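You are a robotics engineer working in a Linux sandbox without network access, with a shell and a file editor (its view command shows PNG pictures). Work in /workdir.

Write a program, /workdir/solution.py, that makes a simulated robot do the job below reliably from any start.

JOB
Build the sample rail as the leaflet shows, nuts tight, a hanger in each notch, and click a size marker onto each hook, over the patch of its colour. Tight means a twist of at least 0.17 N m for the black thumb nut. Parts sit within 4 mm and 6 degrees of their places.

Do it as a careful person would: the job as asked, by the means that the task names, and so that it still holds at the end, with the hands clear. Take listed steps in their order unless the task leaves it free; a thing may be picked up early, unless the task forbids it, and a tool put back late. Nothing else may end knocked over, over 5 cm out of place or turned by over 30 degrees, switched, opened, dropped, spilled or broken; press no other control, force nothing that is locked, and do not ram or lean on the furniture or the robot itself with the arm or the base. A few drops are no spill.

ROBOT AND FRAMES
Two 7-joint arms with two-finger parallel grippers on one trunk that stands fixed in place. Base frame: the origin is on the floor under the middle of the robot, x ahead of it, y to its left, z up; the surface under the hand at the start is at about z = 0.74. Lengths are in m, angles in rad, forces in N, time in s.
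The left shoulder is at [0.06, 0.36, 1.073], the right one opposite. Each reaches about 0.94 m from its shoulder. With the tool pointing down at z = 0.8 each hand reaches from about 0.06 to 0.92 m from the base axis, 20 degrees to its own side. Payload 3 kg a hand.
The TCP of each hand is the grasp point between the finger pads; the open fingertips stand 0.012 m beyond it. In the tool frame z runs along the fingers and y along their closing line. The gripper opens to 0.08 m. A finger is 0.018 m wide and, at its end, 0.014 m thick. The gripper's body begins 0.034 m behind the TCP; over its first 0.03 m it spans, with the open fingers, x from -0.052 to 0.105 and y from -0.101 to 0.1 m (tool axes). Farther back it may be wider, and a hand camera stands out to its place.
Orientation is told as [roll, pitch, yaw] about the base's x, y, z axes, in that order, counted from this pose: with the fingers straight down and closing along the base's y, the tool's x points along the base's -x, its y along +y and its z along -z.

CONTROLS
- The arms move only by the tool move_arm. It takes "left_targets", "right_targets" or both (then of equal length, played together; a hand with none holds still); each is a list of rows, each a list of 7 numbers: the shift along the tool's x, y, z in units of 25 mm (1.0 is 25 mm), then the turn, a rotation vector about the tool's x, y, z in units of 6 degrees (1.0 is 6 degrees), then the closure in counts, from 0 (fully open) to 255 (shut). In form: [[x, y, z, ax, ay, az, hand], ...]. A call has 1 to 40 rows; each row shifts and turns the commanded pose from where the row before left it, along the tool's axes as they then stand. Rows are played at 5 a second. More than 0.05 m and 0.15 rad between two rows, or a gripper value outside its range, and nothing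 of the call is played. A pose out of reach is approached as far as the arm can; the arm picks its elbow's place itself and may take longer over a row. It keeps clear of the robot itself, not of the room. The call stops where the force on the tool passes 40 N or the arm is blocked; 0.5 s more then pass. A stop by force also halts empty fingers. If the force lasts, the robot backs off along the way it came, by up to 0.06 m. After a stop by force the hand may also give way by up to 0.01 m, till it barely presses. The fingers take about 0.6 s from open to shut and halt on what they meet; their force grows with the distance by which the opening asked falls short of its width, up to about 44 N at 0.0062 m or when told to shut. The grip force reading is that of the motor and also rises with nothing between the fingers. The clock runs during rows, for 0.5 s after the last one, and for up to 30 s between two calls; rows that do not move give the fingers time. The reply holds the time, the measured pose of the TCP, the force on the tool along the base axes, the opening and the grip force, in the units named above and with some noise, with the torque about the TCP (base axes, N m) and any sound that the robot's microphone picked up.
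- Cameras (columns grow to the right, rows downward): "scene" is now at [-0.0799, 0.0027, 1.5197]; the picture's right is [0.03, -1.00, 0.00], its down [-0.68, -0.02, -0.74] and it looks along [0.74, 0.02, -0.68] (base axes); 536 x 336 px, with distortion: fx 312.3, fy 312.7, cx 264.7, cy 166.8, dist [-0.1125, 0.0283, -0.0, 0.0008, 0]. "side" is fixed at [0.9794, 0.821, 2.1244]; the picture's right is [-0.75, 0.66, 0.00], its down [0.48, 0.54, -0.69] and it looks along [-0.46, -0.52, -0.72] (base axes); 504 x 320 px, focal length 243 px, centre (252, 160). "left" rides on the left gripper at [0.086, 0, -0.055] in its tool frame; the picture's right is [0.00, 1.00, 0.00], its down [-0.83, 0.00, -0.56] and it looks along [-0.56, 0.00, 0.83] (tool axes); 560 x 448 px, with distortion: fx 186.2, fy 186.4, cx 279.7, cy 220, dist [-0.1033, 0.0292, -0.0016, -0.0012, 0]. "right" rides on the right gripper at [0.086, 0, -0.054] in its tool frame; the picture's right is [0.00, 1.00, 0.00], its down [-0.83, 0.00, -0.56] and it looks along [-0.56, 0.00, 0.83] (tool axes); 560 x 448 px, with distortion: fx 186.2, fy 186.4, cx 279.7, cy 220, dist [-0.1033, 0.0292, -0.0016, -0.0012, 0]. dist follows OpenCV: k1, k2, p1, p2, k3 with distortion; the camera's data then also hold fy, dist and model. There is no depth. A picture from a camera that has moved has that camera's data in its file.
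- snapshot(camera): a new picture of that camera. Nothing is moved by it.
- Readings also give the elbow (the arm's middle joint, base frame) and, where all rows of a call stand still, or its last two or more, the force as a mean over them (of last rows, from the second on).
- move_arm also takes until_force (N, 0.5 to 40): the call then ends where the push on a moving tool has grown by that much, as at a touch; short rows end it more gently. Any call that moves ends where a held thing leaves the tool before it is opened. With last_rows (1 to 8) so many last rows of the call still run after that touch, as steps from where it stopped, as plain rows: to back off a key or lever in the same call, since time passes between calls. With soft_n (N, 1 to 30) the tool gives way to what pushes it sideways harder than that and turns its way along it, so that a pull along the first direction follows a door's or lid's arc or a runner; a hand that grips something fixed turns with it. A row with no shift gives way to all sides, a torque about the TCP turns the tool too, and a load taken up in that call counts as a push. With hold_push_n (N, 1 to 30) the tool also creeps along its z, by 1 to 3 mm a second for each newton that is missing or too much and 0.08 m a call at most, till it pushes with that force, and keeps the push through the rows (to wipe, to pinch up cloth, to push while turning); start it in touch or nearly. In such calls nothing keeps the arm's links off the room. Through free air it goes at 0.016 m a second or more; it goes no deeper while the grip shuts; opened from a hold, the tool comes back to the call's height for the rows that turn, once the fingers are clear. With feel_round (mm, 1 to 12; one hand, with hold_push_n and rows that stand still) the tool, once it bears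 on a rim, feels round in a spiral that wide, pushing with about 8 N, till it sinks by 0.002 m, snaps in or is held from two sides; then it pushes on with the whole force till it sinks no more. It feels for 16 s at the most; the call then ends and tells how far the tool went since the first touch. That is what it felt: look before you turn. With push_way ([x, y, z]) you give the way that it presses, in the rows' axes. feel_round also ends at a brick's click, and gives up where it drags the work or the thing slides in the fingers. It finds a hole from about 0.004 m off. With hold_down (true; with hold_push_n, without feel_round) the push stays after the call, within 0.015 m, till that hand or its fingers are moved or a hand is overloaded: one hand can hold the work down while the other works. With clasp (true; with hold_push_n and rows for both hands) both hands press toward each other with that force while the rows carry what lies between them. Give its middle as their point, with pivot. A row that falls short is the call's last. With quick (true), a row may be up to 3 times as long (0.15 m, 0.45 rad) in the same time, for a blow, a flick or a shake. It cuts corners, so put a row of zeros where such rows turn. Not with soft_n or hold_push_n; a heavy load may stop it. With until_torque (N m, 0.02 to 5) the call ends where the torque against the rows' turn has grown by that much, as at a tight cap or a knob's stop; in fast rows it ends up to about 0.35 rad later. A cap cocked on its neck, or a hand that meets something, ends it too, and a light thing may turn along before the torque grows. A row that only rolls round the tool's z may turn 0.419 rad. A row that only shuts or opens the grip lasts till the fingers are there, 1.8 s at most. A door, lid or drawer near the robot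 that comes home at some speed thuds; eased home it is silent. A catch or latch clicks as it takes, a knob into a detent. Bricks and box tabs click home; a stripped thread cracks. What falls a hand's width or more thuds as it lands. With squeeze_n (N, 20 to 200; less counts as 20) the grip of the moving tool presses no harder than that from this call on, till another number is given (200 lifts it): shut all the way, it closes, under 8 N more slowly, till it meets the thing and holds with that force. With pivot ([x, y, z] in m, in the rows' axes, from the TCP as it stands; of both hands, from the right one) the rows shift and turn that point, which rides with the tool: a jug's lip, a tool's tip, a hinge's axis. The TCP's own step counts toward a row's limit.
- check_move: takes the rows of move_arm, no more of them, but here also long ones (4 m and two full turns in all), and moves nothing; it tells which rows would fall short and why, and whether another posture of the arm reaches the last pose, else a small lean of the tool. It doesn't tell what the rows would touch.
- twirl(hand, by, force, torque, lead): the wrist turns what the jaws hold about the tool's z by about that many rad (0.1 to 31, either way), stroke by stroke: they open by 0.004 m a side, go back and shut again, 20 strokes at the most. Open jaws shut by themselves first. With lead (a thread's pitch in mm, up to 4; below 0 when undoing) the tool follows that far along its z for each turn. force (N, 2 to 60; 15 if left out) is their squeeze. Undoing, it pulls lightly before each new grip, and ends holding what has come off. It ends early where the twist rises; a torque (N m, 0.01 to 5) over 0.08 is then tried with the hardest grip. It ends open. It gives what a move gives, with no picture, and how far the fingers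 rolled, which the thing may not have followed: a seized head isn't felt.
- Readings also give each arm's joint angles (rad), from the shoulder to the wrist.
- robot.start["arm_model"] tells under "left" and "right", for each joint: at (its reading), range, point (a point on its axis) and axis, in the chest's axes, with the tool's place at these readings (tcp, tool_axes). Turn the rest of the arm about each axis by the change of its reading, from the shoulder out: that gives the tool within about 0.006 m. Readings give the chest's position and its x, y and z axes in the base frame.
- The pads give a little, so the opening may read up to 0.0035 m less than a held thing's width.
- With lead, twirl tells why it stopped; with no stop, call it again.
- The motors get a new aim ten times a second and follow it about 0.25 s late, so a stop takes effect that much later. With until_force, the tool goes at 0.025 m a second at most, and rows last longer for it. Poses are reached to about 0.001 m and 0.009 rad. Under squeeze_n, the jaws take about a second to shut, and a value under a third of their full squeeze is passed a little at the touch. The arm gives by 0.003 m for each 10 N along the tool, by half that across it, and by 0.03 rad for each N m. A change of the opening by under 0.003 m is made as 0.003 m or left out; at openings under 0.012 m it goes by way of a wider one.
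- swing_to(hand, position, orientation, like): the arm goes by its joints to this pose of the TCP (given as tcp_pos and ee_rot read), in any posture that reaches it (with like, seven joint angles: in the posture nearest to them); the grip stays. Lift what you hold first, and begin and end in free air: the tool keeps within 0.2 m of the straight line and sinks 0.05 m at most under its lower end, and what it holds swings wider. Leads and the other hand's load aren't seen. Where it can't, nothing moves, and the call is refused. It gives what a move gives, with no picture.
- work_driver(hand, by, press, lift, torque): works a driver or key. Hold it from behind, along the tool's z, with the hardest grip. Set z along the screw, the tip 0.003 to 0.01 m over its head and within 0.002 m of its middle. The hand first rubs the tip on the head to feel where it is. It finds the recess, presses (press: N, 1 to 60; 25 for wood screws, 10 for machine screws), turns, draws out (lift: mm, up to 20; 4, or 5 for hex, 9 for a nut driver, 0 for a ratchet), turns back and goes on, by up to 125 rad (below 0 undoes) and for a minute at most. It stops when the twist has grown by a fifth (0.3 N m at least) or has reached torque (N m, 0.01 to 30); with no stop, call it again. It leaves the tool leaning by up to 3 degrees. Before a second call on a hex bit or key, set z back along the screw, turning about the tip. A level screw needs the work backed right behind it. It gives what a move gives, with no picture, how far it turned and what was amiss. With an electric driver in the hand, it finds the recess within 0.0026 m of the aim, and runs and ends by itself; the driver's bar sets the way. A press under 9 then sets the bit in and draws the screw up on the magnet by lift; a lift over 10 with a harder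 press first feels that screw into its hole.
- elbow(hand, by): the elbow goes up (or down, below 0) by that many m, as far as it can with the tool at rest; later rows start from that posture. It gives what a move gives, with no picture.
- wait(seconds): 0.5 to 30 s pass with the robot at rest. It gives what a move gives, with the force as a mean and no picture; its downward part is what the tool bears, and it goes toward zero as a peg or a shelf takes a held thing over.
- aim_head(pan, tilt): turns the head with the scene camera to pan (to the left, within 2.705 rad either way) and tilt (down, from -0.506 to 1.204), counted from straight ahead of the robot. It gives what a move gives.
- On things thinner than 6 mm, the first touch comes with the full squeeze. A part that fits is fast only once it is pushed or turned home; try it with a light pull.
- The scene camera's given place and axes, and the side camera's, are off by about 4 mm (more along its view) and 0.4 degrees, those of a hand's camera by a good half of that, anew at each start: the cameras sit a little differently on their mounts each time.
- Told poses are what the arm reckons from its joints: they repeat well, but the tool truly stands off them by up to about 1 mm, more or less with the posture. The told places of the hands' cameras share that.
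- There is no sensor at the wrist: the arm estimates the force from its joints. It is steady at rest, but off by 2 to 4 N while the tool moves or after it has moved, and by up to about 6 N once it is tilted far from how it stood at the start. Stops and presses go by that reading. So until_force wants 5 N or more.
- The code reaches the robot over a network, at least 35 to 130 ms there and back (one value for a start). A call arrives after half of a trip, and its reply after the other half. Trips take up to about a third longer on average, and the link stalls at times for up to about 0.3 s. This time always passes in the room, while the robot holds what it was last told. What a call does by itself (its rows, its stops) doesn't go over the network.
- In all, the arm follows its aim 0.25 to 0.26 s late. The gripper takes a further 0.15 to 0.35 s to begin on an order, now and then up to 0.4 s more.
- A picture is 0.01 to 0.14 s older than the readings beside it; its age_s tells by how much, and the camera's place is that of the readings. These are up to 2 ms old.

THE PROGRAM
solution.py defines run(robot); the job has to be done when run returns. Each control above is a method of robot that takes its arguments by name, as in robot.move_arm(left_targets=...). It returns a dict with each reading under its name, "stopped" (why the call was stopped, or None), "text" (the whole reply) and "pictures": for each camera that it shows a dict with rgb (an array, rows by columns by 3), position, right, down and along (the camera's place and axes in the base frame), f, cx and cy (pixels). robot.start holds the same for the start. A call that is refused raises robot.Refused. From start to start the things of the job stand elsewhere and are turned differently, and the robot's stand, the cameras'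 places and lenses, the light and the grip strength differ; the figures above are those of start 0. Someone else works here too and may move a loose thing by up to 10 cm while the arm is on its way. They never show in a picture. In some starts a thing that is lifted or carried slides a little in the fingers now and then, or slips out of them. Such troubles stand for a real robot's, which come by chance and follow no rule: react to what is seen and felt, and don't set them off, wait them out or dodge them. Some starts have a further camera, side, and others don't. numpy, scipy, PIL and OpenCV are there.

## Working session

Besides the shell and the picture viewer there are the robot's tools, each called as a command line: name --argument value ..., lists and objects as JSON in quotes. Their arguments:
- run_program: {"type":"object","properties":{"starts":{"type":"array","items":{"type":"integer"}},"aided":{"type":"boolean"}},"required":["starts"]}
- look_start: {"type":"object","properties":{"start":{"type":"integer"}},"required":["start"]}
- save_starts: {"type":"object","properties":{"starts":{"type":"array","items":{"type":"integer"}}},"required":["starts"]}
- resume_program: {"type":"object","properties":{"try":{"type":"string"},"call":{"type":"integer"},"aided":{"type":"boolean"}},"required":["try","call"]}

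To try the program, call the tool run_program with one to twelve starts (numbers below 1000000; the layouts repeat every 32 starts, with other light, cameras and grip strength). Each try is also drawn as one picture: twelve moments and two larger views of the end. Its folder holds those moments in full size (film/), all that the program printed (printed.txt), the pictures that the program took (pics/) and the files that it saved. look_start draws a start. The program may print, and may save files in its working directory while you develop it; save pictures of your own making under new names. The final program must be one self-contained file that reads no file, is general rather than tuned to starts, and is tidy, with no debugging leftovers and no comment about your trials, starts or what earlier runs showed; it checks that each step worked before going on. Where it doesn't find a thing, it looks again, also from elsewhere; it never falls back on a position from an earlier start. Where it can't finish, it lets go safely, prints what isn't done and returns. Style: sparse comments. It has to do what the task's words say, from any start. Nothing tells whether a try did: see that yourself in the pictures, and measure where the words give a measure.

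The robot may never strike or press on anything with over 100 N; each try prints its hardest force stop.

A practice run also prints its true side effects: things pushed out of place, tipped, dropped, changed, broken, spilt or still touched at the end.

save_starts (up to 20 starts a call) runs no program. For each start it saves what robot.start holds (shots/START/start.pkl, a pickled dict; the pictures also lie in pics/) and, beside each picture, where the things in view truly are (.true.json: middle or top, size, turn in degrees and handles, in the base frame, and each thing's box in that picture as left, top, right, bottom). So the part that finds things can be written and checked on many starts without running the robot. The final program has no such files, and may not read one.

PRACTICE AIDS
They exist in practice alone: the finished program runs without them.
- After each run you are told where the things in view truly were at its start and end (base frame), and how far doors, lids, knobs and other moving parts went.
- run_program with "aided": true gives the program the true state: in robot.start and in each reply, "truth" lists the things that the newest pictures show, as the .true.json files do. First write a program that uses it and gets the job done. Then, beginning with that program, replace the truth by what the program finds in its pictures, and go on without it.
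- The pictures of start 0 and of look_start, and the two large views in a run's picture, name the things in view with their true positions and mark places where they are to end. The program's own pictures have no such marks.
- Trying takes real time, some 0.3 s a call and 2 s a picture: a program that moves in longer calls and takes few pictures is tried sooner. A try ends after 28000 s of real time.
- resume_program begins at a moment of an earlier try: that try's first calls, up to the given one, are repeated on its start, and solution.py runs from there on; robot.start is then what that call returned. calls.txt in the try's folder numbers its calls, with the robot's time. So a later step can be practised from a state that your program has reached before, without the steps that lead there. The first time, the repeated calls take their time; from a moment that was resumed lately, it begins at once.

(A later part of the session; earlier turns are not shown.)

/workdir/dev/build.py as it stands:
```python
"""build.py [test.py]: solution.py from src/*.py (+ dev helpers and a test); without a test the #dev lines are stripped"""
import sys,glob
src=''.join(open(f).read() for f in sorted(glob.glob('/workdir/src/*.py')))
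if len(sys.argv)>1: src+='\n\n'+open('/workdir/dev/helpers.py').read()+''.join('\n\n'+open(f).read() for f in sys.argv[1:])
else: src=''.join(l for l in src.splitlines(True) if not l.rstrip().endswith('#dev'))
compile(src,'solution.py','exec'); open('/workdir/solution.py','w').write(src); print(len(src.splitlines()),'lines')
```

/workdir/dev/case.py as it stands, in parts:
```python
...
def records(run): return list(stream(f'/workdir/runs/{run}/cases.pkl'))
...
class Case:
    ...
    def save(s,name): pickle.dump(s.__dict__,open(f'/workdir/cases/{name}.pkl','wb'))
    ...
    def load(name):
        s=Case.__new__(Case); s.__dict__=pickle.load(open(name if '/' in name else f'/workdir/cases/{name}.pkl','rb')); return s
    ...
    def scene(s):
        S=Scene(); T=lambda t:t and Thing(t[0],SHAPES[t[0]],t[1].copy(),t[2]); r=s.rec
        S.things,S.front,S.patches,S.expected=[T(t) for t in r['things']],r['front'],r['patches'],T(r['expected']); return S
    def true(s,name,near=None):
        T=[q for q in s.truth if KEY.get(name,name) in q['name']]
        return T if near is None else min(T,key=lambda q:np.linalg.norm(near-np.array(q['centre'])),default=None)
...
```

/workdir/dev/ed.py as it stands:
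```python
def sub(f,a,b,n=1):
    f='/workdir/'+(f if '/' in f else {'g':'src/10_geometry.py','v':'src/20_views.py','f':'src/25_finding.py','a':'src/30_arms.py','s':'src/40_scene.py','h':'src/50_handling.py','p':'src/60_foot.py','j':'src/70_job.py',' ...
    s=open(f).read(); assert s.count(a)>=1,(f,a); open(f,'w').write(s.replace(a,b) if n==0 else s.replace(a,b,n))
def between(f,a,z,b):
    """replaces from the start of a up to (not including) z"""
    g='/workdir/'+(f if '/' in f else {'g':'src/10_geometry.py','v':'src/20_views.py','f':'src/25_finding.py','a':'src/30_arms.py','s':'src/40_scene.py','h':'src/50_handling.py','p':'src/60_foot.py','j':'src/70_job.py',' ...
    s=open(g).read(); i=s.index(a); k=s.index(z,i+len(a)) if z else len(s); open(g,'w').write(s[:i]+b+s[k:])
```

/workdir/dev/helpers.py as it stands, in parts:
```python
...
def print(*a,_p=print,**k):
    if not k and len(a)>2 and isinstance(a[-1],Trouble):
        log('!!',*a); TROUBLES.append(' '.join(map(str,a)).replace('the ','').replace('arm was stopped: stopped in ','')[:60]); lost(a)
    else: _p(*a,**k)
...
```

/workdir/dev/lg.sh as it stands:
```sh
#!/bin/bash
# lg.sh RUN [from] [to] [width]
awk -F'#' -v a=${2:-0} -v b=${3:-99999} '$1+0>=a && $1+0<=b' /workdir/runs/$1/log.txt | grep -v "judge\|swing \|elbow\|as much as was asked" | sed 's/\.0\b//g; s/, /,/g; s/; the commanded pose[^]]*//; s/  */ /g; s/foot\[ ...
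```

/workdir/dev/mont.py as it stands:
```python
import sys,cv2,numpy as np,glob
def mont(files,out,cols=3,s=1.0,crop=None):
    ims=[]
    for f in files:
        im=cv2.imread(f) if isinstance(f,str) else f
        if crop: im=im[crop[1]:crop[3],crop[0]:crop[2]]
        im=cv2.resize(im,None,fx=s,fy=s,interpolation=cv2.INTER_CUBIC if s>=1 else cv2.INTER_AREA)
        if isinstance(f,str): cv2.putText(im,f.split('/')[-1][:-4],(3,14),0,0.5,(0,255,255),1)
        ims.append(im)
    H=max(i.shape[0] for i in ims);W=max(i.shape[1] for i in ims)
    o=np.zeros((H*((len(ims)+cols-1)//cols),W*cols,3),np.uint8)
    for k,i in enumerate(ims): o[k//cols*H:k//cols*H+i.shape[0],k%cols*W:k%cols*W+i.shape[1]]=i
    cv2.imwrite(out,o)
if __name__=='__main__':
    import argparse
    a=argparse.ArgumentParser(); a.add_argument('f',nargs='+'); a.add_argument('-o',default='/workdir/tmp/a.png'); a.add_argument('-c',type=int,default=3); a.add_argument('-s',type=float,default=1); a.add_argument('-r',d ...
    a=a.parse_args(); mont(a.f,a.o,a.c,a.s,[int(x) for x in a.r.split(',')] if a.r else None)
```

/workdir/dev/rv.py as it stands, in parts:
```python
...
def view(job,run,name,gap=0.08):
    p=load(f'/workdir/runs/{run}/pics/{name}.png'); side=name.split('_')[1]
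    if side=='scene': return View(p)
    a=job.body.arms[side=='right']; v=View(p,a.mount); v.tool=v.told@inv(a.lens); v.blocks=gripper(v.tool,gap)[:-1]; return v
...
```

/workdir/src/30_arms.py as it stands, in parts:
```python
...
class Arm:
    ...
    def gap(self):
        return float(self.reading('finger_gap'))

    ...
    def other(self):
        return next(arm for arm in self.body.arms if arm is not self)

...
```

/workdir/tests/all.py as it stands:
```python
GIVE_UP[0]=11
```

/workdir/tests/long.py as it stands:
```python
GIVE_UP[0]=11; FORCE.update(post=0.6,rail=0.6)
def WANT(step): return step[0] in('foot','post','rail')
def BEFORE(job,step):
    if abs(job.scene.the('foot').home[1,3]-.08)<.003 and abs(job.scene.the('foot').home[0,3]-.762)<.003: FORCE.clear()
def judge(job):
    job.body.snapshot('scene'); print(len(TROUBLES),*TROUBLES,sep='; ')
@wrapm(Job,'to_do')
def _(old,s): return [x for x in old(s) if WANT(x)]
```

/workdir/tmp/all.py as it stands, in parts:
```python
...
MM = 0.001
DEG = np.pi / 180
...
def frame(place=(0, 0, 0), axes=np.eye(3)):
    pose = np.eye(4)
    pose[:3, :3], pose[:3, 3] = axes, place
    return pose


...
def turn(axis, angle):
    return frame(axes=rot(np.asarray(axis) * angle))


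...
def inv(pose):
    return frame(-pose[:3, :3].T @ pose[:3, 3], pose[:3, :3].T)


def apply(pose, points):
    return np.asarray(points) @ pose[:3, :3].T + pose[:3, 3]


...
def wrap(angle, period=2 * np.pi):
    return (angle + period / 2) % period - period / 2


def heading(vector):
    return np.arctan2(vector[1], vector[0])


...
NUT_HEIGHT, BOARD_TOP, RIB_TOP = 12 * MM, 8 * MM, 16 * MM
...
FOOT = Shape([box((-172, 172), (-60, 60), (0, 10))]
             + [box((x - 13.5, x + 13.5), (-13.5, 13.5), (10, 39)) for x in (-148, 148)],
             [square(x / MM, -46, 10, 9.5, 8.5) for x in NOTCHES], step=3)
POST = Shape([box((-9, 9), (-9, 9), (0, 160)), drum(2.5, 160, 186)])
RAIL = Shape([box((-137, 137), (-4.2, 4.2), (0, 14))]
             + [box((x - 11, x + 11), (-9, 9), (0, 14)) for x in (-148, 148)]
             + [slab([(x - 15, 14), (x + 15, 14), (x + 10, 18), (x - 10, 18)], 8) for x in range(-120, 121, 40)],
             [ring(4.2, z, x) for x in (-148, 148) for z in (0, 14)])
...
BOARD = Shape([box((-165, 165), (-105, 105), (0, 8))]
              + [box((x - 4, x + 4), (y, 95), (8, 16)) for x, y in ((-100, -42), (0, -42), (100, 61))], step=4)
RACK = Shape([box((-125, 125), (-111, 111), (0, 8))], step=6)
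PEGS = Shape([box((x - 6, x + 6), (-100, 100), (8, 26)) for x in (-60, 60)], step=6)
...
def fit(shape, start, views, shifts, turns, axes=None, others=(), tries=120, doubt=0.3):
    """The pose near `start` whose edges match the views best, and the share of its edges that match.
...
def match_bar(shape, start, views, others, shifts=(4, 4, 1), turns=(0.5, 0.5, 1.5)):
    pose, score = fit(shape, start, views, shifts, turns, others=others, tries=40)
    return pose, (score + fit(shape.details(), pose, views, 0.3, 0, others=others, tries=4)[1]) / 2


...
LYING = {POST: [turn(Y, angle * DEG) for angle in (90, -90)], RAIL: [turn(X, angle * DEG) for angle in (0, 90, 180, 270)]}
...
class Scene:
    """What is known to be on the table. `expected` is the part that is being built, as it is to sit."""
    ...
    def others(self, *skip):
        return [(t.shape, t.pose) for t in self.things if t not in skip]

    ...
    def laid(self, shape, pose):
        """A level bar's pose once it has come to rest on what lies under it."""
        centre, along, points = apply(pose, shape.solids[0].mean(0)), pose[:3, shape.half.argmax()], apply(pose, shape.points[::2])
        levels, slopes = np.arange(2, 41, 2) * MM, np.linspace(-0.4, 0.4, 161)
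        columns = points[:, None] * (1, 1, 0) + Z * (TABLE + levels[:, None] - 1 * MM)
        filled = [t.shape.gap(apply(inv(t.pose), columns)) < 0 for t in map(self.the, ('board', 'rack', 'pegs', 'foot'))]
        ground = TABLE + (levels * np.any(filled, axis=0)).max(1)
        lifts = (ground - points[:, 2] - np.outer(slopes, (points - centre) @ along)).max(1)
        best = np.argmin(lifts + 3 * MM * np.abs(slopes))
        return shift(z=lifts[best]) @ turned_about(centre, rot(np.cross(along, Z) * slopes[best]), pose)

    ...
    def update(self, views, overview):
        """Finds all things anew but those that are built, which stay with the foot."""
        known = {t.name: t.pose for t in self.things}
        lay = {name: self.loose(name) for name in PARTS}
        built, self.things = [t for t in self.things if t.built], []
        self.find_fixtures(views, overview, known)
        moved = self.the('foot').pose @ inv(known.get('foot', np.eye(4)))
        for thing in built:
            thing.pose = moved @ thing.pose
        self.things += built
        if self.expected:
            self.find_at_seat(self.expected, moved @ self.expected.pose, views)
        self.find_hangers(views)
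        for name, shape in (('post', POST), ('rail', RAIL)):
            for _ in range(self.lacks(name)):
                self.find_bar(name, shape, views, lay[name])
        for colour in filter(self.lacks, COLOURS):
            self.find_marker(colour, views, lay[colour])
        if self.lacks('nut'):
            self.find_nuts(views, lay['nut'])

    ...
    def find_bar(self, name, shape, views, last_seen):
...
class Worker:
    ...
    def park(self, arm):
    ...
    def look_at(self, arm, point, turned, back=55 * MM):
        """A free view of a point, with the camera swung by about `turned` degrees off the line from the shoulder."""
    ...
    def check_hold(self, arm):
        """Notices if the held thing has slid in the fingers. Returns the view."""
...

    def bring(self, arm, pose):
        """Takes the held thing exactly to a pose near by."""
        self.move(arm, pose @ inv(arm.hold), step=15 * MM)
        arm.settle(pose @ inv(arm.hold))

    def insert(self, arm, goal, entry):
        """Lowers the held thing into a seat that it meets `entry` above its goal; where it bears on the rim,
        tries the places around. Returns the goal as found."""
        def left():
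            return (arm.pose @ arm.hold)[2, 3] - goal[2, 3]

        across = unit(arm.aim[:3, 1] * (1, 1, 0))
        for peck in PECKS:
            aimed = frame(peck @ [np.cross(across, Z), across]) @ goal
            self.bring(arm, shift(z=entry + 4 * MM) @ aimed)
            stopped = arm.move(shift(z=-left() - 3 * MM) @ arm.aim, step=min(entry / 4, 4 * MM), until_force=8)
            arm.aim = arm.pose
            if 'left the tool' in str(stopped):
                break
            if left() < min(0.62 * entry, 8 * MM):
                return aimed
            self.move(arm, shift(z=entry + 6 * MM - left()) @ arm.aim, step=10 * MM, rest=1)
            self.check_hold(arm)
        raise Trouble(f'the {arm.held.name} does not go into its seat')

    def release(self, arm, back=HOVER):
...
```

```bash
cd /workdir; sed -n '/def find_bar/,/def find_marker/p' src/40_scene.py; sed -n '/    def refine/,$p' src/40_scene.py | head -120; grep -n "^def fit" -A12 src/*.py | cut -d- -f3- ; cat dev/tsurv.py | cut -c1-250;  a=$(ls runs/051_start422/pics/*right.png | sort | tail -4 | head -1); b=$(ls runs/051_start423/pics/*right.png | sort | tail -4 | head -1); python dev/mont.py $a $b -c 2 -s 1.6 -r 120,60,480,300
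```

```text
    def find_bar(self, name, shape, views, last_seen):
        def guesses():
            yield from (thing.pose for thing in last_seen)
            for level, zone, count in ((RIB_TOP, board < 5 * MM, 3), (0, inner & (np.minimum(board, foot) > 10 * MM), 3),
                                       (BOARD_TOP, inner, 10), (0, inner, 10)):
                for attitude in LYING[shape][:2]:
                    yield from search_edges(shape, resting(shape, attitude, level), views, self.grid, range(0, 180, 2), count,
                                            self.others(), within=zone)

        board, foot, rack = (self.the(fixture).away(self.grid.at(TABLE)) for fixture in ('board', 'foot', 'rack'))
        inner, found, tried = ndimage.binary_erosion(self.surface, iterations=5) & (rack > 0), [], []
        for guess in guesses():
            centre = apply(guess, shape.middle)
            if all(np.linalg.norm(centre - other) > 6 * MM for other in tried):
                tried.append(centre)
                found.append(self.fit_bar(shape, guess, views, self.others()))
                if self.note(name, shape, *found[-1], 0.54):
                    return
        any(self.note(name, shape, *f) for f in sorted(found, key=score_of, reverse=True))

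    def blots(self, views, measure, count, within=1):
        """The places on the table or on what lies flat on it where a measure is high over a small spot."""
        field = self.grid.merge(views, TABLE + self.support(self.grid.at(TABLE)) + 9 * MM, measure, self.others())
        field -= ndimage.grey_opening(field, 15)
        places = [spot[:3, 3] for spot in search_patch(field * self.surface * within, self.grid, (9 * MM, 9 * MM), 15 * MM, [0], count)]
        return [self.ground(place) + 8 * MM * Z for place in places]

    def find_marker(self, colour, views, last_seen):
    def refine(self, thing, views, slack=1.0):
        """Corrects a thing's pose within the freedom that its seat leaves it. Returns how well it matches."""
        start, axes, shifts, turns = thing.pose, None, (1.5, 1.5, 1), (1, 1, 1)
        if thing.name == 'foot':
            shifts, turns = (2, 2, 0), (0, 0, 1)
        elif thing.name == 'hanger' and thing.built:
            axes, shifts, turns = start, (1, 1, 0), (0.4, 0.4, 3)
        elif thing.name == 'hanger' and thing.stands:
            axes, shifts, turns = start @ shift(z=-HANGER_DROP), (1.5, 0.7, 0.2), (2.5, 0, 0.5)
        elif thing.name == 'post' and thing.built:
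            axes, shifts, turns = start, (0.7, 0.7, 0.5), (0.5, 0.5, 1.5)
        elif thing.name == 'rail' and thing.built:
            axes, shifts, turns = start, (1, 1, 0.5), (0, 0, 0.3)
        elif thing.shape in (NUT, MARKER):
            turns = (3, 3, 3 * (thing.shape is MARKER))
        level = None if thing.built or thing.shape is HANGER else self.levelled(thing)
        if level is not None:
            start, shifts, turns = level, (*shifts[:2], 0), (0, 0, turns[2])
        pose, score = fit(thing.shape, start, views, np.multiply(shifts, slack), np.multiply(turns, slack), axes,
                          self.others(thing), 60, 0)
        if score > 0.3:
            thing.pose = shift(z=max(TABLE - bounds([(thing.shape, pose)])[0, 0, 2], 0)) @ pose
        return score

    def upright_place(self, thing):
        """Where a thing that lay wrongly can be put down the right way up."""
        if thing.shape is HANGER:
            return max(self.slots, key=lambda slot: clearance([(HANGER, shift(z=0.03) @ slot)], self.others(thing), 0.04))
        level = bounds([(thing.shape, thing.home)])[0, 0, 2] - TABLE
        return flat(*apply(thing.home, thing.shape.middle)[:2], 0, heading(thing.home[:3, 0])) @ resting(thing.shape, np.eye(4), level)

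    def levelled(self, thing):
        """The pose in which a thing lies flat on its support, if it nearly does."""
        pose, radius = thing.toppled, thing.shape.radius
        under = bounds([(thing.shape, pose)])[0, 0, 2] - TABLE
        level = self.support(thing.centre) * (thing.name != 'foot')
        if thing.shape in (POST, RAIL) and level and under > (level + RIB_TOP) / 2:
            level = RIB_TOP
        if np.linalg.norm(rotvec(inv(pose) @ thing.pose)) * radius < 2.2 * MM + 0.02 * radius and -6 * MM < under - level < 3 * MM:
            return shift(z=level - under) @ pose
        return None
src/20_views.py:113:def fit(shape, start, views, shifts, turns, axes=None, others=(), tries=120, doubt=0.3):
    """The pose near `start` whose edges match the views best, and the share of its edges that match.

    shifts (mm) and turns (degrees) tell how far off `start` may be, along and about `axes`
    (by default the base axes, at the shape's middle). A seventh unknown is how much a picture fattens the shape.
    Edges that the others hide count against the match with the weight `doubt`.
    """
    axes = frame(apply(start, shape.middle)) if axes is None else axes
    spread = np.r_[np.broadcast_to(shifts, 3) * MM, np.broadcast_to(turns, 3) * DEG, 0]
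    random = np.random.default_rng(0)
    state, score = np.zeros(7), 0.0

    def posed(d):

src/25_finding.py:179:def fit_marker(colour, place, views, others=()):
    """A marker's pose with its slot along -z, how well it matches, and how clearly the slot's side shows."""
    found = []
    for guess, leaning in marker_guesses(colour, place, views):
        freedom = (1.3, 4) if leaning else ((1.3, 1.3, 0.7), (0.5, 0.5, 4))
        pose, score = fit(MARKER, guess, views, *freedom, others=others, tries=40)
        digits = [(weight, (white > 0.9) == (axis == 1)) for axis in range(3) for sign in (-1, 1)
                  for weight, _, white in face_shades(pose, views, axis, sign)]
        agree = sum(w * ok for w, ok in digits) / (sum(w for w, _ in digits) + 1e-6)
        slot = sum(-sign * weight * np.clip((uneven - 0.115) / 0.06, -1, 1) for sign in (-1, 1)
                   for weight, uneven, _ in face_shades(pose, views, 2, sign))
        found.append((score + 0.2 * (agree - 1) - 0.04 * leaning, pose if slot > 0 else pose @ turn(X, np.pi), abs(slot)))
    score, pose, slot = max(found, key=lambda f: f[0], default=(0.0, None, 0.0))

src/25_finding.py:199:def fit_nut(place, views, others=()):
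    """A nut near `place`, on its hub, on its back or on edge; what isn't black gets no score."""
    level = [frame(place, rot(a * 18 * DEG)) for a in (0 * X, X, -X, Y, -Y)]
    on_edge = [flat(*place, yaw * DEG) @ turn(X, 90 * DEG) for yaw in range(0, 360, 30)]
    found = [best_fit(NUT, starts, views, 4.5, turns, others) for starts, turns in (
        (level, (6, 6, 0)), ([pose @ turn(X, np.pi) for pose in level], (6, 6, 0)), (on_edge, (0, 0, 10)))]
    NUTS[:] = [round(float(score), 2) for _, score in found]  #dev
    pose, score = found[np.argmax([score * weight for (_, score), weight in zip(found, (1, 1.16, 0.95))])]
    body = apply(pose, ring(8, 2) * MM)[None]
    shades = [np.median(v.colours(body).max(2)) / np.percentile(v.rgb.max(2), 75) for v in nearest(views, pose[:3, 3], others)]
    return pose, score * (np.median(shades or 1) < 0.55)
NUTS = []  #dev


src/25_finding.py:213:def fit_hanger(slot, views):
    """A hanger that stands on its bar somewhere along a slot of the rack, upright or leaning."""
    best = None, 0.0
    for pose in (slot @ shift(along * MM) for along in (0, 20, -20, 40, -40, 60, -60)):
        best = max(fit(HANGER, pose, views, (3, 1.5, 0.5), (5, 0, 1), pose @ shift(z=-HANGER_DROP)), best, key=score_of)
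        if not 0.27 < best[1] < 0.57:
            break
    return best
"""runs Scene.update on the survey cases: tsurv.py KINDS [cases]"""
import sys; sys.path.insert(0,'/workdir/dev')
from surv import *
kinds=sys.argv[1].split(','); 
if 'marker' in kinds: kinds+=COLOURS
note=Scene.note
def n2(self,name,shape,pose,score,*a):
    r=note(self,name,shape,pose,score,*a)
    if r: self.things[-1].score=score
    return r
Scene.note=n2
for name,S,views,ov,c in surveys([a for a in sys.argv[2:] if a!='9'],9 if '9' in sys.argv else 4):
    t0=time.time(); S.update(views,ov); print(name,f'{time.time()-t0:.0f}s lacks',[n for n in PARTS if S.lacks(n)])
    for t in S.things:
        if t.name in kinds and not t.built: print(f"    {getattr(t,'score',0):.2f}",c.cmp(t))
```

View /workdir/tmp/a.png

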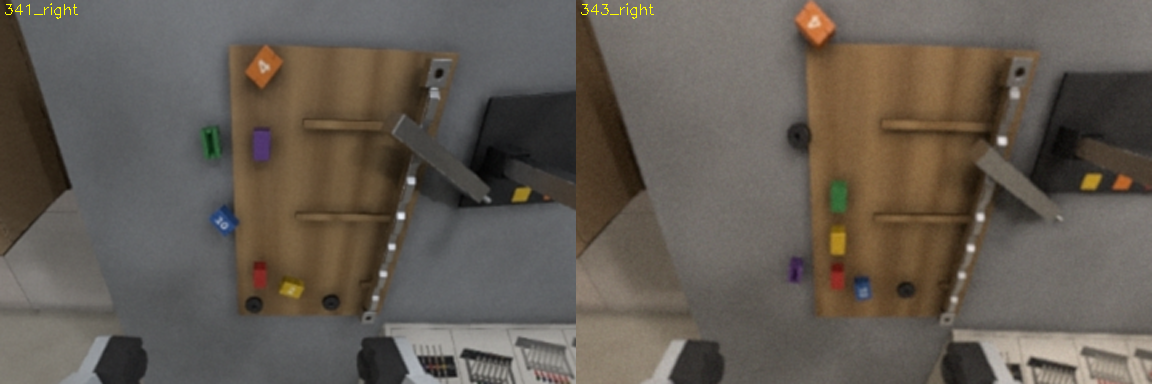

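```bash
cd /workdir; sed -n '/def fit_bar/,/def find_bar/p' src/40_scene.py; sed -n '/    def refit/,/    def refine/p' src/40_scene.py; sed -n '/^def search_edges/,/^def /p' src/2*.py | head -12; cat dev/surv.py | cut -c1-220; sed -n 1,40p dev/case.py | cut -c1-200; ls cases | tr '\n' ' '; grep -n "laid(" src/*.py | cut -c1-80
```

```text
    def fit_bar(self, shape, pose, views, others):
        """A post or the rail near a pose, whichever way it lies there."""
        middle = shape.solids[0].mean(0)
        place = flat(*apply(pose, middle), heading(pose[:3, shape.half.argmax()]))
        found = [match_bar(shape, self.laid(shape, place @ attitude @ frame(-middle)), views, others) for attitude in LYING[shape]]
        leaning = [match_bar(shape, start, views, others, 4, 3) for start in (pose, max(found, key=score_of)[0])]
        return max(found + [(pose, score - 0.06) for pose, score in leaning], key=score_of)

    def find_bar(self, name, shape, views, last_seen):
    def refit(self, thing, views):
        """Measures a thing anew near its known pose. Returns how well it matches."""
        others = self.others(thing)
        if thing.name in COLOURS and not thing.built:
            pose, score, thing.certainty = fit_marker(thing.name, self.ground(thing.centre), views, others)
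        elif thing.name == 'nut' and not thing.built:
            pose, score = fit_nut(thing.centre, views, others)
        elif thing.shape in LYING and not thing.built:
            pose, score = self.fit_bar(thing.shape, thing.pose, views, others)
        elif thing.name == 'hanger' and not (thing.built or thing.stands):
            pose, score = best_fit(HANGER, [thing.pose, thing.pose @ turn(Z, np.pi)], views, 3, 2, others)
        else:
            return self.refine(thing, views, 2)
        if score > 0.3:
            thing.pose = pose
            return self.refine(thing, views)
        return score

    def refine(self, thing, views, slack=1.0):
def search_edges(shape, rest, views, grid, yaws, count, others=(), level=None, within=1):
    """Likely poses of a shape that lies as in `rest` but for its place and yaw, by the edges of its upper side."""
    points, along = apply(rest, shape.points), unit(shape.tangents @ rest[:3, :3].T)
    keep = (np.abs(along[:, 2]) < 0.7) & (((shape.normals @ rest[2, :3]).max(1) > 0.4) | ~shape.normals.any((1, 2)))
    level = np.median(points[keep, 2]) if level is None else level
    keep &= np.abs(points[:, 2] - level) < 4.5 * MM
    places, directions = points[keep, :2] @ [1, 1j], along[keep, :2] @ [1, 1j]
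    field = grid.merge(views, level, edge_field, others) * within
    return [pose @ rest for pose in grid.match(field, places, -directions ** 2, np.asarray(yaws) * DEG, count, 2)]


def search_patch(field, grid, half, rim, yaws, count):
"""all survey cases as (name, scene before, views, overview, truth list)"""
import sys; sys.path.insert(0,'/workdir/dev')
from case import *
import sd
def surveys(names=None,n=4):
    for f in sorted(glob.glob('/workdir/cases/*survey*.pkl')):
        name=f.split('/')[-1][:-4]
        if names and not any(name.startswith(k) for k in names): continue
        c=Case.load(f); yield name,c.scene(),c.views[:n],c.overview,c
    for i in sd.IDS:
        if names and f'i{i}' not in names and 'i' not in names: continue
        d,views,T,m=sd.survey(i); c=Case.__new__(Case); c.truth=T
        yield f'i{i}',Scene(),[v for v,s in zip(views,d['shots']) if s['side']!='scene'][:4],next(v for v,s in zip(views,d['shots']) if s['side']=='scene'),c
"""recorded vision cases: records(run) -> list; Case(run,rec) or Case.load(name): .scene .views .overview .truth"""
import sys; sys.path.insert(0,'/workdir/dev')
from sv import *
import os,functools
SHAPES=dict(foot=FOOT,post=POST,rail=RAIL,nut=NUT,hanger=HANGER,board=BOARD,rack=RACK,pegs=PEGS,leaflet=LEAFLET,clutter=CLUTTER,**dict.fromkeys(COLOURS,MARKER)); KEY=dict(rail='notched',hanger='small'
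def stream(f):
    f=open(f,'rb')
    try:
        while True: yield pickle.load(f)
    except (EOFError,pickle.UnpicklingError): return
def records(run): return list(stream(f'/workdir/runs/{run}/cases.pkl'))
@functools.lru_cache(4)
def truths(run):
    T=list(stream(f'/workdir/runs/{run}/truths.pkl')); return {p:t for c,p,cam,t in T}
@functools.lru_cache(4)
def pics(run): return [None]+sorted((f for f in glob.glob(f'/workdir/runs/{run}/pics/*.png') if not f.split('/')[-1].startswith('000')),key=lambda n:int(n.split('/')[-1].split('_')[0]))
class Case:
    def __init__(s,run,rec):
        s.run,s.rec=run,rec; ids=[p[0] for p in rec['pics']]+[rec['last']]*(rec['kind']=='survey')
        s.raw=[(json.load(open(pics(run)[k][:-4]+'.json')),open(pics(run)[k],'rb').read()) for k in ids]
        s.truth=list({(q['name'],*np.round(np.array(q['centre'])/.006)):q for k in ids for q in truths(run).get(k,[])}.values())
    def save(s,name): pickle.dump(s.__dict__,open(f'/workdir/cases/{name}.pkl','wb'))
    @staticmethod
    def load(name):
        s=Case.__new__(Case); s.__dict__=pickle.load(open(name if '/' in name else f'/workdir/cases/{name}.pkl','rb')); return s
    def picture(s,k): return dict(s.raw[k][0],rgb=cv2.imdecode(np.frombuffer(s.raw[k][1],np.uint8),1)[:,:,::-1].copy())
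    def views(s):
        V=[]
        for k,(_,side,gap) in enumerate(s.rec['pics']):
            mount,lens=s.rec['cams'][side]; v=View(s.picture(k),mount); v.tool=v.told@inv(lens); v.blocks=gripper(v.tool,gap)[:-1]; V.append(v)
        return V
    @property
    def overview(s): return View(s.picture(-1))
    def scene(s):
        S=Scene(); T=lambda t:t and Thing(t[0],SHAPES[t[0]],t[1].copy(),t[2]); r=s.rec
        S.things,S.front,S.patches,S.expected=[T(t) for t in r['things']],r['front'],r['patches'],T(r['expected']); return S
    def true(s,name,near=None):
        T=[q for q in s.truth if KEY.get(name,name) in q['name']]
        return T if near is None else min(T,key=lambda q:np.linalg.norm(near-np.array(q['centre'])),default=None)
226_close1.pkl 226_close2.pkl 226_close3.pkl 226_close4.pkl 226_close5.pkl 226_foot0.pkl 226_foot1.pkl 226_survey0.pkl 227_close1.pkl 227_survey0.pkl 229_close1.pkl 229_survey0.pkl 231_close1.pkl 231_close2.pkl 231_close3.pkl 231_close4.pkl 231_survey0.pkl 233_close1.pkl 233_close2.pkl 233_close3.pkl 233_survey0.pkl 241_close1.pkl 241_close2.pkl 241_close3.pkl 241_close4.pkl 241_survey0.pkl 250_close1.pkl 250_close2.pkl 250_close3.pkl 250_survey0.pkl 255_close1.pkl 255_close2.pkl 255_close3.pkl 255_survey0.pkl 324_flipnut.pkl 7_hover.pkl fallen.pkl mk src/40_scene.py:104:    def laid(self, shape, pose):
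src/40_scene.py:208:        found = [match_bar(shape, self.laid(shape, place @ a
```

```bash
cd /workdir/dev; cat > e.py <<'E'
from ed import *
sub('s','def laid(self, shape, pose):','@staticmethod\n    def laid(shape, pose, others):')
sub('s',"filled = [t.shape.gap(apply(inv(t.pose), columns)) < 0 for t in map(self.the, ('board', 'rack', 'pegs', 'foot'))]",
 "filled = [other.gap(apply(inv(place), columns)) < 0 for other, place in others if other in (BOARD, RACK, PEGS, FOOT, *LYING)]")
sub('s',"place @ attitude @ frame(-middle)), views, others) for attitude in LYING[shape]]","place @ attitude @ frame(-middle), others), views, others)\n                 for attitude in LYING[shape]]")
sub('s',"for name, shape in (('post', POST), ('rail', RAIL)):","for name, shape in (('post', POST), ('rail', RAIL), ('post', POST)):  # a post may lie across the rail")
sub('s',"(BOARD_TOP, inner, 10), (0, inner, 10)):","(BOARD_TOP, inner, 10), (0, inner, 10), (RIB_TOP + 7 * MM, inner, 6)):")
sub('j','''        self.check_hold(arm)
        self.insert(arm, goal, entry)
''','''        view = self.check_hold(arm)
        if thing.shape is RAIL and abs(arm.aim[2, 1]) > 0.7:
            self.cross_check(arm, view)
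        self.insert(arm, goal, entry)
''')
sub('h','''    def bring(self, arm, pose):''','''    def cross_check(self, arm, view):
        """Measures with the other hand's camera how far the held thing has turned between the pads."""
        thing = arm.held
        thing.pose = view.tool @ arm.hold
        views = [self.look_at(arm.other, thing.centre, 0, 0.1)]
        self.park(arm.other)
        starts = [view.tool @ turn(Y, angle * DEG) @ arm.hold for angle in range(-6, 7, 2)]
        pose, score = max((fit(thing.shape, start, views, 1, (0.1, 1, 0.1), view.tool) for start in starts), key=score_of)
        if score > 0.3:
            arm.hold = inv(view.tool) @ pose

    def bring(self, arm, pose):''')
E
python e.py; cat > x.py <<'E'
from case import *
for st in ('422','423'):
    run='051_start'+st; R=[r for r in records(run) if r['kind']=='survey' and len(r['pics'])>4]
    Case(run,R[-1]).save(f'{st}_survey0')
E
python x.py; export OMP_NUM_THREADS=1 OPENBLAS_NUM_THREADS=1; python tsurv.py post,rail 422 & python tsurv.py post,rail 423; wait; sed -n '/    def look(self/,/^$/p' ../src/30_arms.py; sed -n '/^def match_bar/,/^def /p' ../src/25_finding.py
```

```text
423_survey0 96s lacks []
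    0.59 rail [754, -201, 766] y-0 t0 err[-1.5, 0.9, 0.7] /y0 t0
    0.44 post [714, -157, 767] y-122 t106 err[-0.1, -0.5, -1.4] /y-33 t106
422_survey0 101s lacks ['post']
    0.59 rail [755, -201, 766] y-0 t0 err[-0.0, 1.5, 0.8] /y0 t0
    def look(self):
        view = View(self.body.snapshot(self.side), self.mount)
        view.tool = view.told @ inv(self.lens)
        view.blocks = gripper(view.tool, self.gap)[:-1]
        return view

def match_bar(shape, start, views, others, shifts=(4, 4, 1), turns=(0.5, 0.5, 1.5)):
    pose, score = fit(shape, start, views, shifts, turns, others=others, tries=40)
    return pose, (score + fit(shape.details(), pose, views, 0.3, 0, others=others, tries=4)[1]) / 2


def marker_guesses(colour, place, views):
```

```bash
cd /workdir/dev; cat > x.py <<'E'
from case import *
import sv
c=Case.load(sys.argv[1]+'_survey0'); S=c.scene(); views=c.views[:int(sys.argv[2])]
q=min(c.true('post'),key=lambda q:q['centre'][2]); print(q['centre'],q['yaw'],q['tilt'],[t.name for t in S.things if t.name in('post','rail')])
O=S.others()
for roll in range(0,90,15):
    P=frame(q['centre'])@turn(Z,(q['yaw']-90)*DEG)@turn(Y,q['tilt']*DEG)@turn(Z,roll*DEG)@frame(-POST.middle)
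    p,s=match_bar(POST,P,views,O,2,2); print(roll,round(s,2),np.round((apply(p,POST.middle)-q['centre'])*1e3,1),end=' | ')
print()
old=Scene.fit_bar; k=[0]
def fb(self,shape,pose,*a):
    k[0]+=1; d=apply(pose,shape.middle)-q['centre']
    if np.linalg.norm(d[:2])>.06 or abs(wrap(heading(pose[:3,2])/DEG-q['yaw']+90,180))>20: return pose,0
    r=old(self,shape,pose,*a); print(k[0],np.round(d*1e3),round(heading(pose[:3,2])/DEG),'->',np.round((apply(r[0],shape.middle)-q['centre'])*1e3),round(r[1],2)); return r
Scene.fit_bar=fb; S.find_bar('post',POST,views,[])
E
export OMP_NUM_THREADS=1 OPENBLAS_NUM_THREADS=1; python x.py 422 4 > ../tmp/x1 & python x.py 422 9 > ../tmp/x2; wait; cat ../tmp/x1 ../tmp/x2; python x.py 423 4
```

```text
[0.688, -0.168, 0.775] 153.0 104 ['post', 'rail']
0 0.55 [-0.7  1.2  0.2] | 15 0.5 [-1.4  2.3  1.4] | 30 0.38 [ 5.4 -1.2  3.6] | 45 0.47 [1.4 0.9 4.1] | 60 0.52 [1.3 0.9 2.6] | 75 0.56 [0.2 0.7 0.8] | 
3 [-10. -33. -10.] 72 -> [ -6. -30.  -8.] 0.25
24 [ 20.  36. -18.] -114 -> [15. 36. -6.] 0.28
49 [-4. -6. -3.] 66 -> [ -7. -10.   3.] 0.34
[0.688, -0.168, 0.775] 153.0 104 ['post', 'rail']
0 0.58 [-0.4  1.2  0.3] | 15 0.51 [-1.5  2.5  1.8] | 30 0.48 [-1.9  2.6  2.3] | 45 0.46 [1.  1.1 5.6] | 60 0.48 [0.9 1.3 5.4] | 75 0.58 [-0.1  0.9  0.4] | 
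45 [ 2.  6. -3.] 70 -> [-0.  1.  0.] 0.52
46 [ -4. -12.  -3.] 70 -> [ -7. -11.   3.] 0.3
51 [-13. -36.  -3.] -110 -> [ -7. -11.   3.] 0.3
52 [ -7. -21.  -3.] -110 -> [-0.  1.  0.] 0.52
[0.714, -0.157, 0.768] -33.0 106 ['post', 'rail']
0 0.2 [1.1 0.7 1.7] | 15 0.15 [ 1.9 -0.2  3.1] | 30 0.13 [-1.8  0.6  0. ] | 45 0.12 [ 1.4 -1.3 -1. ] | 60 0.14 [-2.7  2.4 -1.6] | 75 0.15 [-0.8 -0.2  0.1] | 
13 [  9.   7. -11.] 70 -> [-0. -0. -1.] 0.44
18 [ 24.  49. -11.] 70 -> [13. 22. -8.] 0.23
21 [  0. -17. -11.] -110 -> [-0. -0. -1.] 0.44
24 [ 12.  16. -11.] -110 -> [10. 16. -7.] 0.27
```

```bash
cd /workdir/dev; cat > e.py <<'E'
from ed import *
sub('s','''                                            self.others(), within=zone)
''','''                                            self.others(), within=zone)
            for near_miss, _ in sorted(found, key=score_of, reverse=True)[:3]:
                yield from (frame(near_miss[:3, shape.half.argmax()] * along * MM) @ near_miss for along in (-12, 12, -24, 24))
''')
E
python e.py; export OMP_NUM_THREADS=1 OPENBLAS_NUM_THREADS=1; python tsurv.py post,rail 422 226 227 229 231 > ../tmp/x1 & python tsurv.py post,rail 423 233 241 250 255 > ../tmp/x2; wait; cat ../tmp/x1 ../tmp/x2; cd ..; sed -i 's/^GIVE_UP\[0\]=11; FORCE.update(post=0.6,rail=0.6)/GIVE_UP[0]=6/' tests/long.py; python dev/build.py tests/long.py; grep "== post 2" runs/051_start42[23]/log.txt | head -20 | cut -c1-70
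```

```text
226_survey0 48s lacks []
    0.58 post [750, -299, 764] y-3 t90 err[0.5, 0.4, -1.2] /y-92 t90
    0.58 post [710, -60, 756] y111 t90 err[0.9, -0.2, -1.9] /y-54 t90
    0.58 rail [796, -204, 763] y178 t0 err[0.7, -0.3, -1.6] /y-2 t0
227_survey0 35s lacks []
229_survey0 37s lacks ['nut']
231_survey0 47s lacks []
    0.65 post [615, 124, 758] y35 t90 err[-0.7, -0.8, 0.1] /y-178 t90
    0.70 rail [755, -202, 766] y0 t0 err[0.3, 0.4, 0.6] /y0 t0
422_survey0 115s lacks []
    0.59 rail [755, -201, 766] y-0 t0 err[-0.0, 1.5, 0.8] /y0 t0
    0.55 post [687, -166, 776] y-119 t105 err[-0.8, 1.7, 0.7] /y153 t104
233_survey0 37s lacks []
    0.55 rail [773, -200, 766] y174 t0 err[-1.7, -0.1, 1.1] /y-6 t0
241_survey0 54s lacks []
    0.66 post [658, -261, 748] y-162 t90 err[-0.3, -0.3, -0.8] /y88 t90
    0.69 rail [754, -302, 765] y-0 t0 err[-0.5, -0.1, -0.3] /y0 t0
250_survey0 40s lacks []
    0.00 rail [642, 12, 932] y86 t6 err[-0.1, 0.3, 1.0] /y86 t5
255_survey0 61s lacks []
    0.58 rail [701, -91, 758] y47 t0 err[-0.1, 1.0, -0.2] /y47 t0
423_survey0 111s lacks []
    0.59 rail [754, -201, 766] y-0 t0 err[-1.5, 0.9, 0.7] /y0 t0
    0.44 post [716, -154, 765] y-121 t105 err[2.2, 3.4, -2.6] /y-33 t106
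2492 lines
runs/051_start422/log.txt:299#122p36 == post 2 cpu263 [-0.1, 0.5]
runs/051_start422/log.txt:424#163p52 == post 2 cpu472 [-0.0, -0.2]
runs/051_start422/log.txt:544#201p68 == post 2 cpu674 [0.1, -0.0]
runs/051_start422/log.txt:664#239p84 == post 2 cpu872 [0.1, 0.3]
runs/051_start422/log.txt:790#281p100 == post 2 cpu1068 [0.0, -0.2]
runs/051_start422/log.txt:912#319p116 == post 2 cpu1263 [0.1, -0.0]
runs/051_start423/log.txt:306#128p36 == post 2 cpu253 [-0.1, 1.0]
runs/051_start423/log.txt:430#167p52 == post 2 cpu457 [0.1, 0.3]
runs/051_start423/log.txt:550#207p68 == post 2 cpu654 [-0.0, 0.2]
runs/051_start423/log.txt:666#245p84 == post 2 cpu839 [0.0, 0.1]
runs/051_start423/log.txt:782#282p100 == post 2 cpu1028 [0.1, 0.3]
runs/051_start423/log.txt:905#322p116 == post 2 cpu1217 [0.1, 0.2]
```

resume_program --try "051_start416" --call 393 --aided true

```text
start 416: the program ran to its end; ended at 959 s after 45 calls; force stops 2, the hardest at 50 N; side effects: none; picture: runs/052_start416/film.png
truly, at the start (base frame, m): rail foot middle [0.762, 0.08, 0.759], turned 147.0 degrees; rail post middle [0.713, -0.25, 0.765], turned -90.0 degrees; rail post middle [0.713, -0.298, 0.765], turned -90.0 degrees; notched rail middle [0.731, -0.137, 0.749], turned -1.0 degrees; small hanger middle [0.734, 0.453, 0.812], turned 1.0 degrees; small hanger middle [0.734, 0.417, 0.812], turned 1.0 degrees; small hanger middle [0.735, 0.381, 0.812], turned 1.0 degrees; small hanger middle [0.736, 0.345, 0.812], turned 1.0 degrees; small hanger middle [0.737, 0.309, 0.812], turned 1.0 degrees; small hanger middle [0.738, 0.273, 0.812], turned 1.0 degrees; black thumb nut middle [0.832, -0.273, 0.754], turned -174.0 degrees; black thumb nut middle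 [0.85, -0.321, 0.754], turned -88.0 degrees; yellow size marker middle [0.897, -0.314, 0.756], turned 62.0 degrees; orange size marker middle [0.62, -0.355, 0.758], turned 0.0 degrees; red size marker middle [0.808, -0.382, 0.756], turned -32.0 degrees; purple size marker middle [0.68, -0.369, 0.756], turned -45.0 degrees
truly, at the end (base frame, m): rail foot middle [0.7, 0.061, 0.759], turned 121.0 degrees; rail post middle [0.776, -0.066, 0.842], turned -149.0 degrees; rail post middle [0.623, 0.188, 0.842], turned 31.0 degrees; notched rail middle [0.699, 0.062, 0.918], turned 121.0 degrees; small hanger middle [0.734, 0.453, 0.812], turned 1.0 degrees; small hanger middle [0.734, 0.417, 0.812], turned 1.0 degrees; small hanger middle [0.735, 0.381, 0.812], turned 1.0 degrees; small hanger middle [0.736, 0.345, 0.812], turned 1.0 degrees; small hanger middle [0.737, 0.309, 0.812], turned 1.0 degrees; small hanger middle [0.738, 0.273, 0.812], turned 1.0 degrees; black thumb nut middle [0.832, -0.273, 0.754], turned -174.0 degrees; black thumb nut middle [0.85, -0.321, 0.754], turned -88.0 degrees; yellow size marker middle [0.897, -0.314, 0.756], turned 62.0 degrees; orange size marker middle [0.62, -0.355, 0.758], turned 0.0 degrees; red size marker middle [0.808, -0.382, 0.756], turned -32.0 degrees; purple size marker middle [0.68, -0.369, 0.756], turned -45.0 degrees
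0
```

```bash
cd /workdir; dev/lg.sh 052_start416 0 9999 200; sed -n '1,/== post/p' runs/051_start416/log.txt | grep "plan\|!!\|grasp\|refine\|limit" | cut -c1-150 | head -44
```

```text
867#397p0 == rail cpu1 [0.3,0.2]
874#401p2 refit 2 s0.57 post [777,-66,842] err[1.4,0.2,-0.1] y119.7 t0.4 /y-149 t0
885#406p4 refit 2 s0.74 post [623,188,843] err[0.2,0.6,0.7] y122.4 t0 /y31 t0
901#412p6 refit 2 s0.60 rail [732,-137,749] err[1,0.3,0] y-0.4 t90 /y-1 t90
911#415p7 refine 3 s0.64 rail [732,-137,749] err[0.8,0.4,0] y-0.4 t90 /y-1 t90
916#418p7 grasp gap17.5 39 r[651,-136,760] lean[0,-30] spin180
917#419p7 picked [0. 0. 1.] [-80. 0. 9.] tilt30 -> r[732,-14,918] lean[79,-43] spin-29 cpu1.4
928#422p8 hold [0.8 0.75] gap17.5 d[0,0,0][0,0,0] rail [699,61,964] err[-3.7,-1.8,-0.4] y121.4 t0 /y118 t0 | before [-3.7,-1.8,-0.4]
942#430p9 insert [0. 0.] [ 0.2 0.8 -0.2] [ 1.5 1. 10. ] [-1.19 -0.32 0.42]
945#433p10 refine 1 s0.76 rail [700,61,917] err[0.9,-1,-0.8] y121.3 t0 /y121 t0
958#437p10 end cpu9
56#16p5  plan 16.5 [(1, 0, 38), (1, 138, 0), (1, 0, -52), (1, -60, 0), (1, 0, -7), (-1, 0, -4)]
65#19p6   refine 1 s0.75  foot [764, 79, 760] err[2.3, -1.3, 0.5] y147.6 t0.0 /y147 t0
70#22p6   grasp gap26.9 38.5 l[639, 158, 768] lean[0, 0] spin-33
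73#23p6    ['stopped in row 14 (left hand): the force on the tool passed its limit at 40 N (the readings are from after the stop); the commanded pose 
80#28p7 !! foot - the foot did not follow
136#43p12  plan 16.4 [(1, 0, -25), (1, -24, 0), (1, 0, 35), (1, 156, 0), (1, 0, -49), (1, -60, 0), (1, 0, -10), (-1, 0, -4)]
145#46p13   refine 1 s0.74  foot [737, 9, 760] err[2.6, 0.4, 0.5] y175.4 t0.0 /y175 t0
150#49p13   grasp gap26.9 38.8 l[589, 21, 768] lean[0, 0] spin-5
160#55p14  plan 15.9 [(1, 0, 38), (1, 132, 0), (1, 0, -49), (1, -54, 0), (1, 0, 25), (1, 48, 0), (1, 0, -35), (1, -42, 0), (1, 0, -7)]
165#58p15   refine 1 s0.78  foot [757, 77, 760] err[1.9, -0.6, 0.5] y150.3 t0.0 /y150 t0
170#61p15   grasp gap26.9 39.4 l[628, 151, 768] lean[0, 0] spin-30
182#67p16  plan 17.1 [(1, 0, -4), (1, 132, 0), (1, 0, -52), (1, -72, 0), (1, 0, -7), (-1, 0, -4)]
196#72p17   refine 1 s0.68  foot [735, -30, 760] err[2.3, 0.9, 0.5] y-170.0 t0.0 /y-170 t0
201#75p17   grasp gap26.9 39.0 r[590, -56, 768] lean[0, 0] spin10
209#81p18  plan 21.8 [(1, 90, 0), (1, 0, -28), (1, -132, 0), (1, 0, 21), (1, 138, 0), (1, 0, -49), (1, -24, 0), (1, 0, -4)]
222#85p19   refine 1 s0.79  foot [730, -23, 760] err[-0.3, -0.6, 0.5] y-173.7 t0.0 /y-174 t0
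227#88p19   grasp gap26.9 39.0 l[583, -38, 768] lean[0, 0] spin-84
237#94p20  plan 15.1 [(1, 0, -35), (1, -120, 0), (1, 0, 25), (1, 138, 0), (1, 0, -42), (1, -30, 0), (1, 0, -10), (-1, 0, -4)]
242#97p21   refine 1 s0.61  foot [644, -29, 760] err[0.6, -0.1, 1.5] y-172.4 t0.0 /y-173 t1
247#100p21   grasp gap26.9 39.0 l[497, -49, 767] lean[0, 0] spin7
258#106p22  plan 15.0 [(1, -96, 0), (1, 0, 28), (1, 114, 0), (1, 0, -46), (1, -30, 0), (1, 0, -10), (-1, 0, -4)]
272#110p23   refine 1 s0.61  foot [660, 71, 760] err[0.4, -0.5, 0.5] y151.7 t0.0 /y152 t0
277#113p23   grasp gap26.9 39.2 r[530, 141, 769] lean[0, 0] spin62
287#119p24  plan 16.0 [(1, 0, 18), (1, 126, 0), (1, 0, -35), (1, -66, 0), (1, 0, -10), (-1, 0, -4)]
299#123p25   refine 1 s0.77  foot [747, 26, 760] err[3.0, -0.6, 0.5] y152.4 t0.0 /y152 t0
304#126p25   grasp gap26.9 39.0 l[615, 95, 767] lean[0, 0] spin-28
314#132p26  plan 15.6 [(1, 0, 7), (1, 114, 0), (1, 0, -46), (1, -42, 0), (1, 0, -7), (-1, 0, -4)]
319#135p27   refine 1 s0.76  foot [731, -20, 760] err[2.8, -0.2, 0.5] y170.7 t0.0 /y171 t0
324#138p27   grasp gap26.9 39.0 l[585, 3, 768] lean[0, 0] spin-10
333#144p28  plan 15.5 [(1, 126, 0), (1, 0, -38), (1, -48, 0), (1, 0, -14), (-1, 0, -4)]
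339#147p29   refine 1 s0.79  foot [725, -42, 760] err[-0.8, -1.1, 0.5] y178.0 t0.0 /y178 t0
344#150p29   grasp gap26.9 39.6 l[578, -37, 768] lean[0, 0] spin-92
354#156p30  plan 14.7 [(1, 0, -46), (1, -36, 0), (1, 0, -4), (1, -18, 0), (1, 0, -7), (-1, 0, -4)]
360#159p31   refine 1 s0.61  foot [602, -36, 760] err[0.0, 0.2, 2.5] y179.0 t0.0 /y178 t1
365#162p31   grasp gap26.9 38.7 l[453, -32, 768] lean[0, 0] spin-1
369#163p31    ['stopped in row 18 (left hand): the force on the tool passed its limit at 50 N (the readings are from after the stop); the commanded po
376#168p32 !! foot - the foot did not follow
431#183p37  plan 18.4 [(1, -30, 0), (1, 0, -14), (1, -18, 0), (1, 0, -4)]
440#186p38   refine 1 s0.60  foot [629, 58, 760] err[0.4, -0.1, 1.5] y142.1 t0.0 /y142 t1
446#189p38   grasp gap27.1 38.8 r[512, 149, 768] lean[0, 0] spin52
454#195p39  plan 16.8 [(1, -6, 0), (1, 0, -14), (1, -18, 0), (1, 0, -7)]
459#198p40   refine 1 s0.66  foot [652, 41, 760] err[0.9, 1.0, 0.5] y142.2 t0.0 /y142 t0
464#201p40   grasp gap26.9 39.0 r[535, 132, 768] lean[0, 0] spin52
472#207p41  plan 14.9 [(1, 0, -10), (1, 96, 0), (1, 0, 4), (1, -114, 0), (1, 0, -10), (-1, 0, -4)]
```

resume_program --try "051_start608" --call 201 --aided true

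```text
start 608: the program ran to its end; ended at 499 s after 44 calls; force stops 0; side effects: none; picture: runs/053_start608/film.png
truly, at the start (base frame, m): rail foot middle [0.762, 0.08, 0.759], turned 147.0 degrees; rail post middle [0.713, -0.25, 0.765], turned -90.0 degrees; rail post middle [0.713, -0.298, 0.765], turned -90.0 degrees; notched rail middle [0.731, -0.137, 0.749], turned -1.0 degrees; small hanger middle [0.734, 0.453, 0.812], turned 1.0 degrees; small hanger middle [0.734, 0.417, 0.812], turned 1.0 degrees; small hanger middle [0.735, 0.381, 0.812], turned 1.0 degrees; small hanger middle [0.736, 0.345, 0.812], turned 1.0 degrees; small hanger middle [0.737, 0.309, 0.812], turned 1.0 degrees; small hanger middle [0.738, 0.273, 0.812], turned 1.0 degrees; black thumb nut middle [0.832, -0.273, 0.754], turned -174.0 degrees; black thumb nut middle [0.85, -0.321, 0.754], turned -88.0 degrees; yellow size marker middle [0.897, -0.314, 0.756], turned 62.0 degrees; orange size marker middle [0.62, -0.355, 0.758], turned 0.0 degrees; red size marker middle [0.808, -0.382, 0.756], turned -32.0 degrees; purple size marker middle [0.68, -0.369, 0.756], turned -45.0 degrees
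truly, at the end (base frame, m): rail foot middle [0.7, 0.061, 0.759], turned 121.0 degrees; rail post middle [0.777, -0.066, 0.842], turned -149.0 degrees; rail post middle [0.623, 0.187, 0.842], turned 31.0 degrees; notched rail middle [0.7, 0.06, 0.918], turned 121.0 degrees; small hanger middle [0.734, 0.453, 0.812], turned 1.0 degrees; small hanger middle [0.734, 0.417, 0.812], turned 1.0 degrees; small hanger middle [0.735, 0.381, 0.812], turned 1.0 degrees; small hanger middle [0.736, 0.345, 0.812], turned 1.0 degrees; small hanger middle [0.737, 0.309, 0.812], turned 1.0 degrees; small hanger middle [0.738, 0.273, 0.812], turned 1.0 degrees; black thumb nut middle [0.832, -0.273, 0.754], turned -174.0 degrees; black thumb nut middle [0.85, -0.321, 0.754], turned -88.0 degrees; yellow size marker middle [0.897, -0.314, 0.756], turned 62.0 degrees; orange size marker middle [0.62, -0.355, 0.758], turned 0.0 degrees; red size marker middle [0.808, -0.382, 0.756], turned -32.0 degrees; purple size marker middle [0.68, -0.369, 0.756], turned -45.0 degrees
0
```

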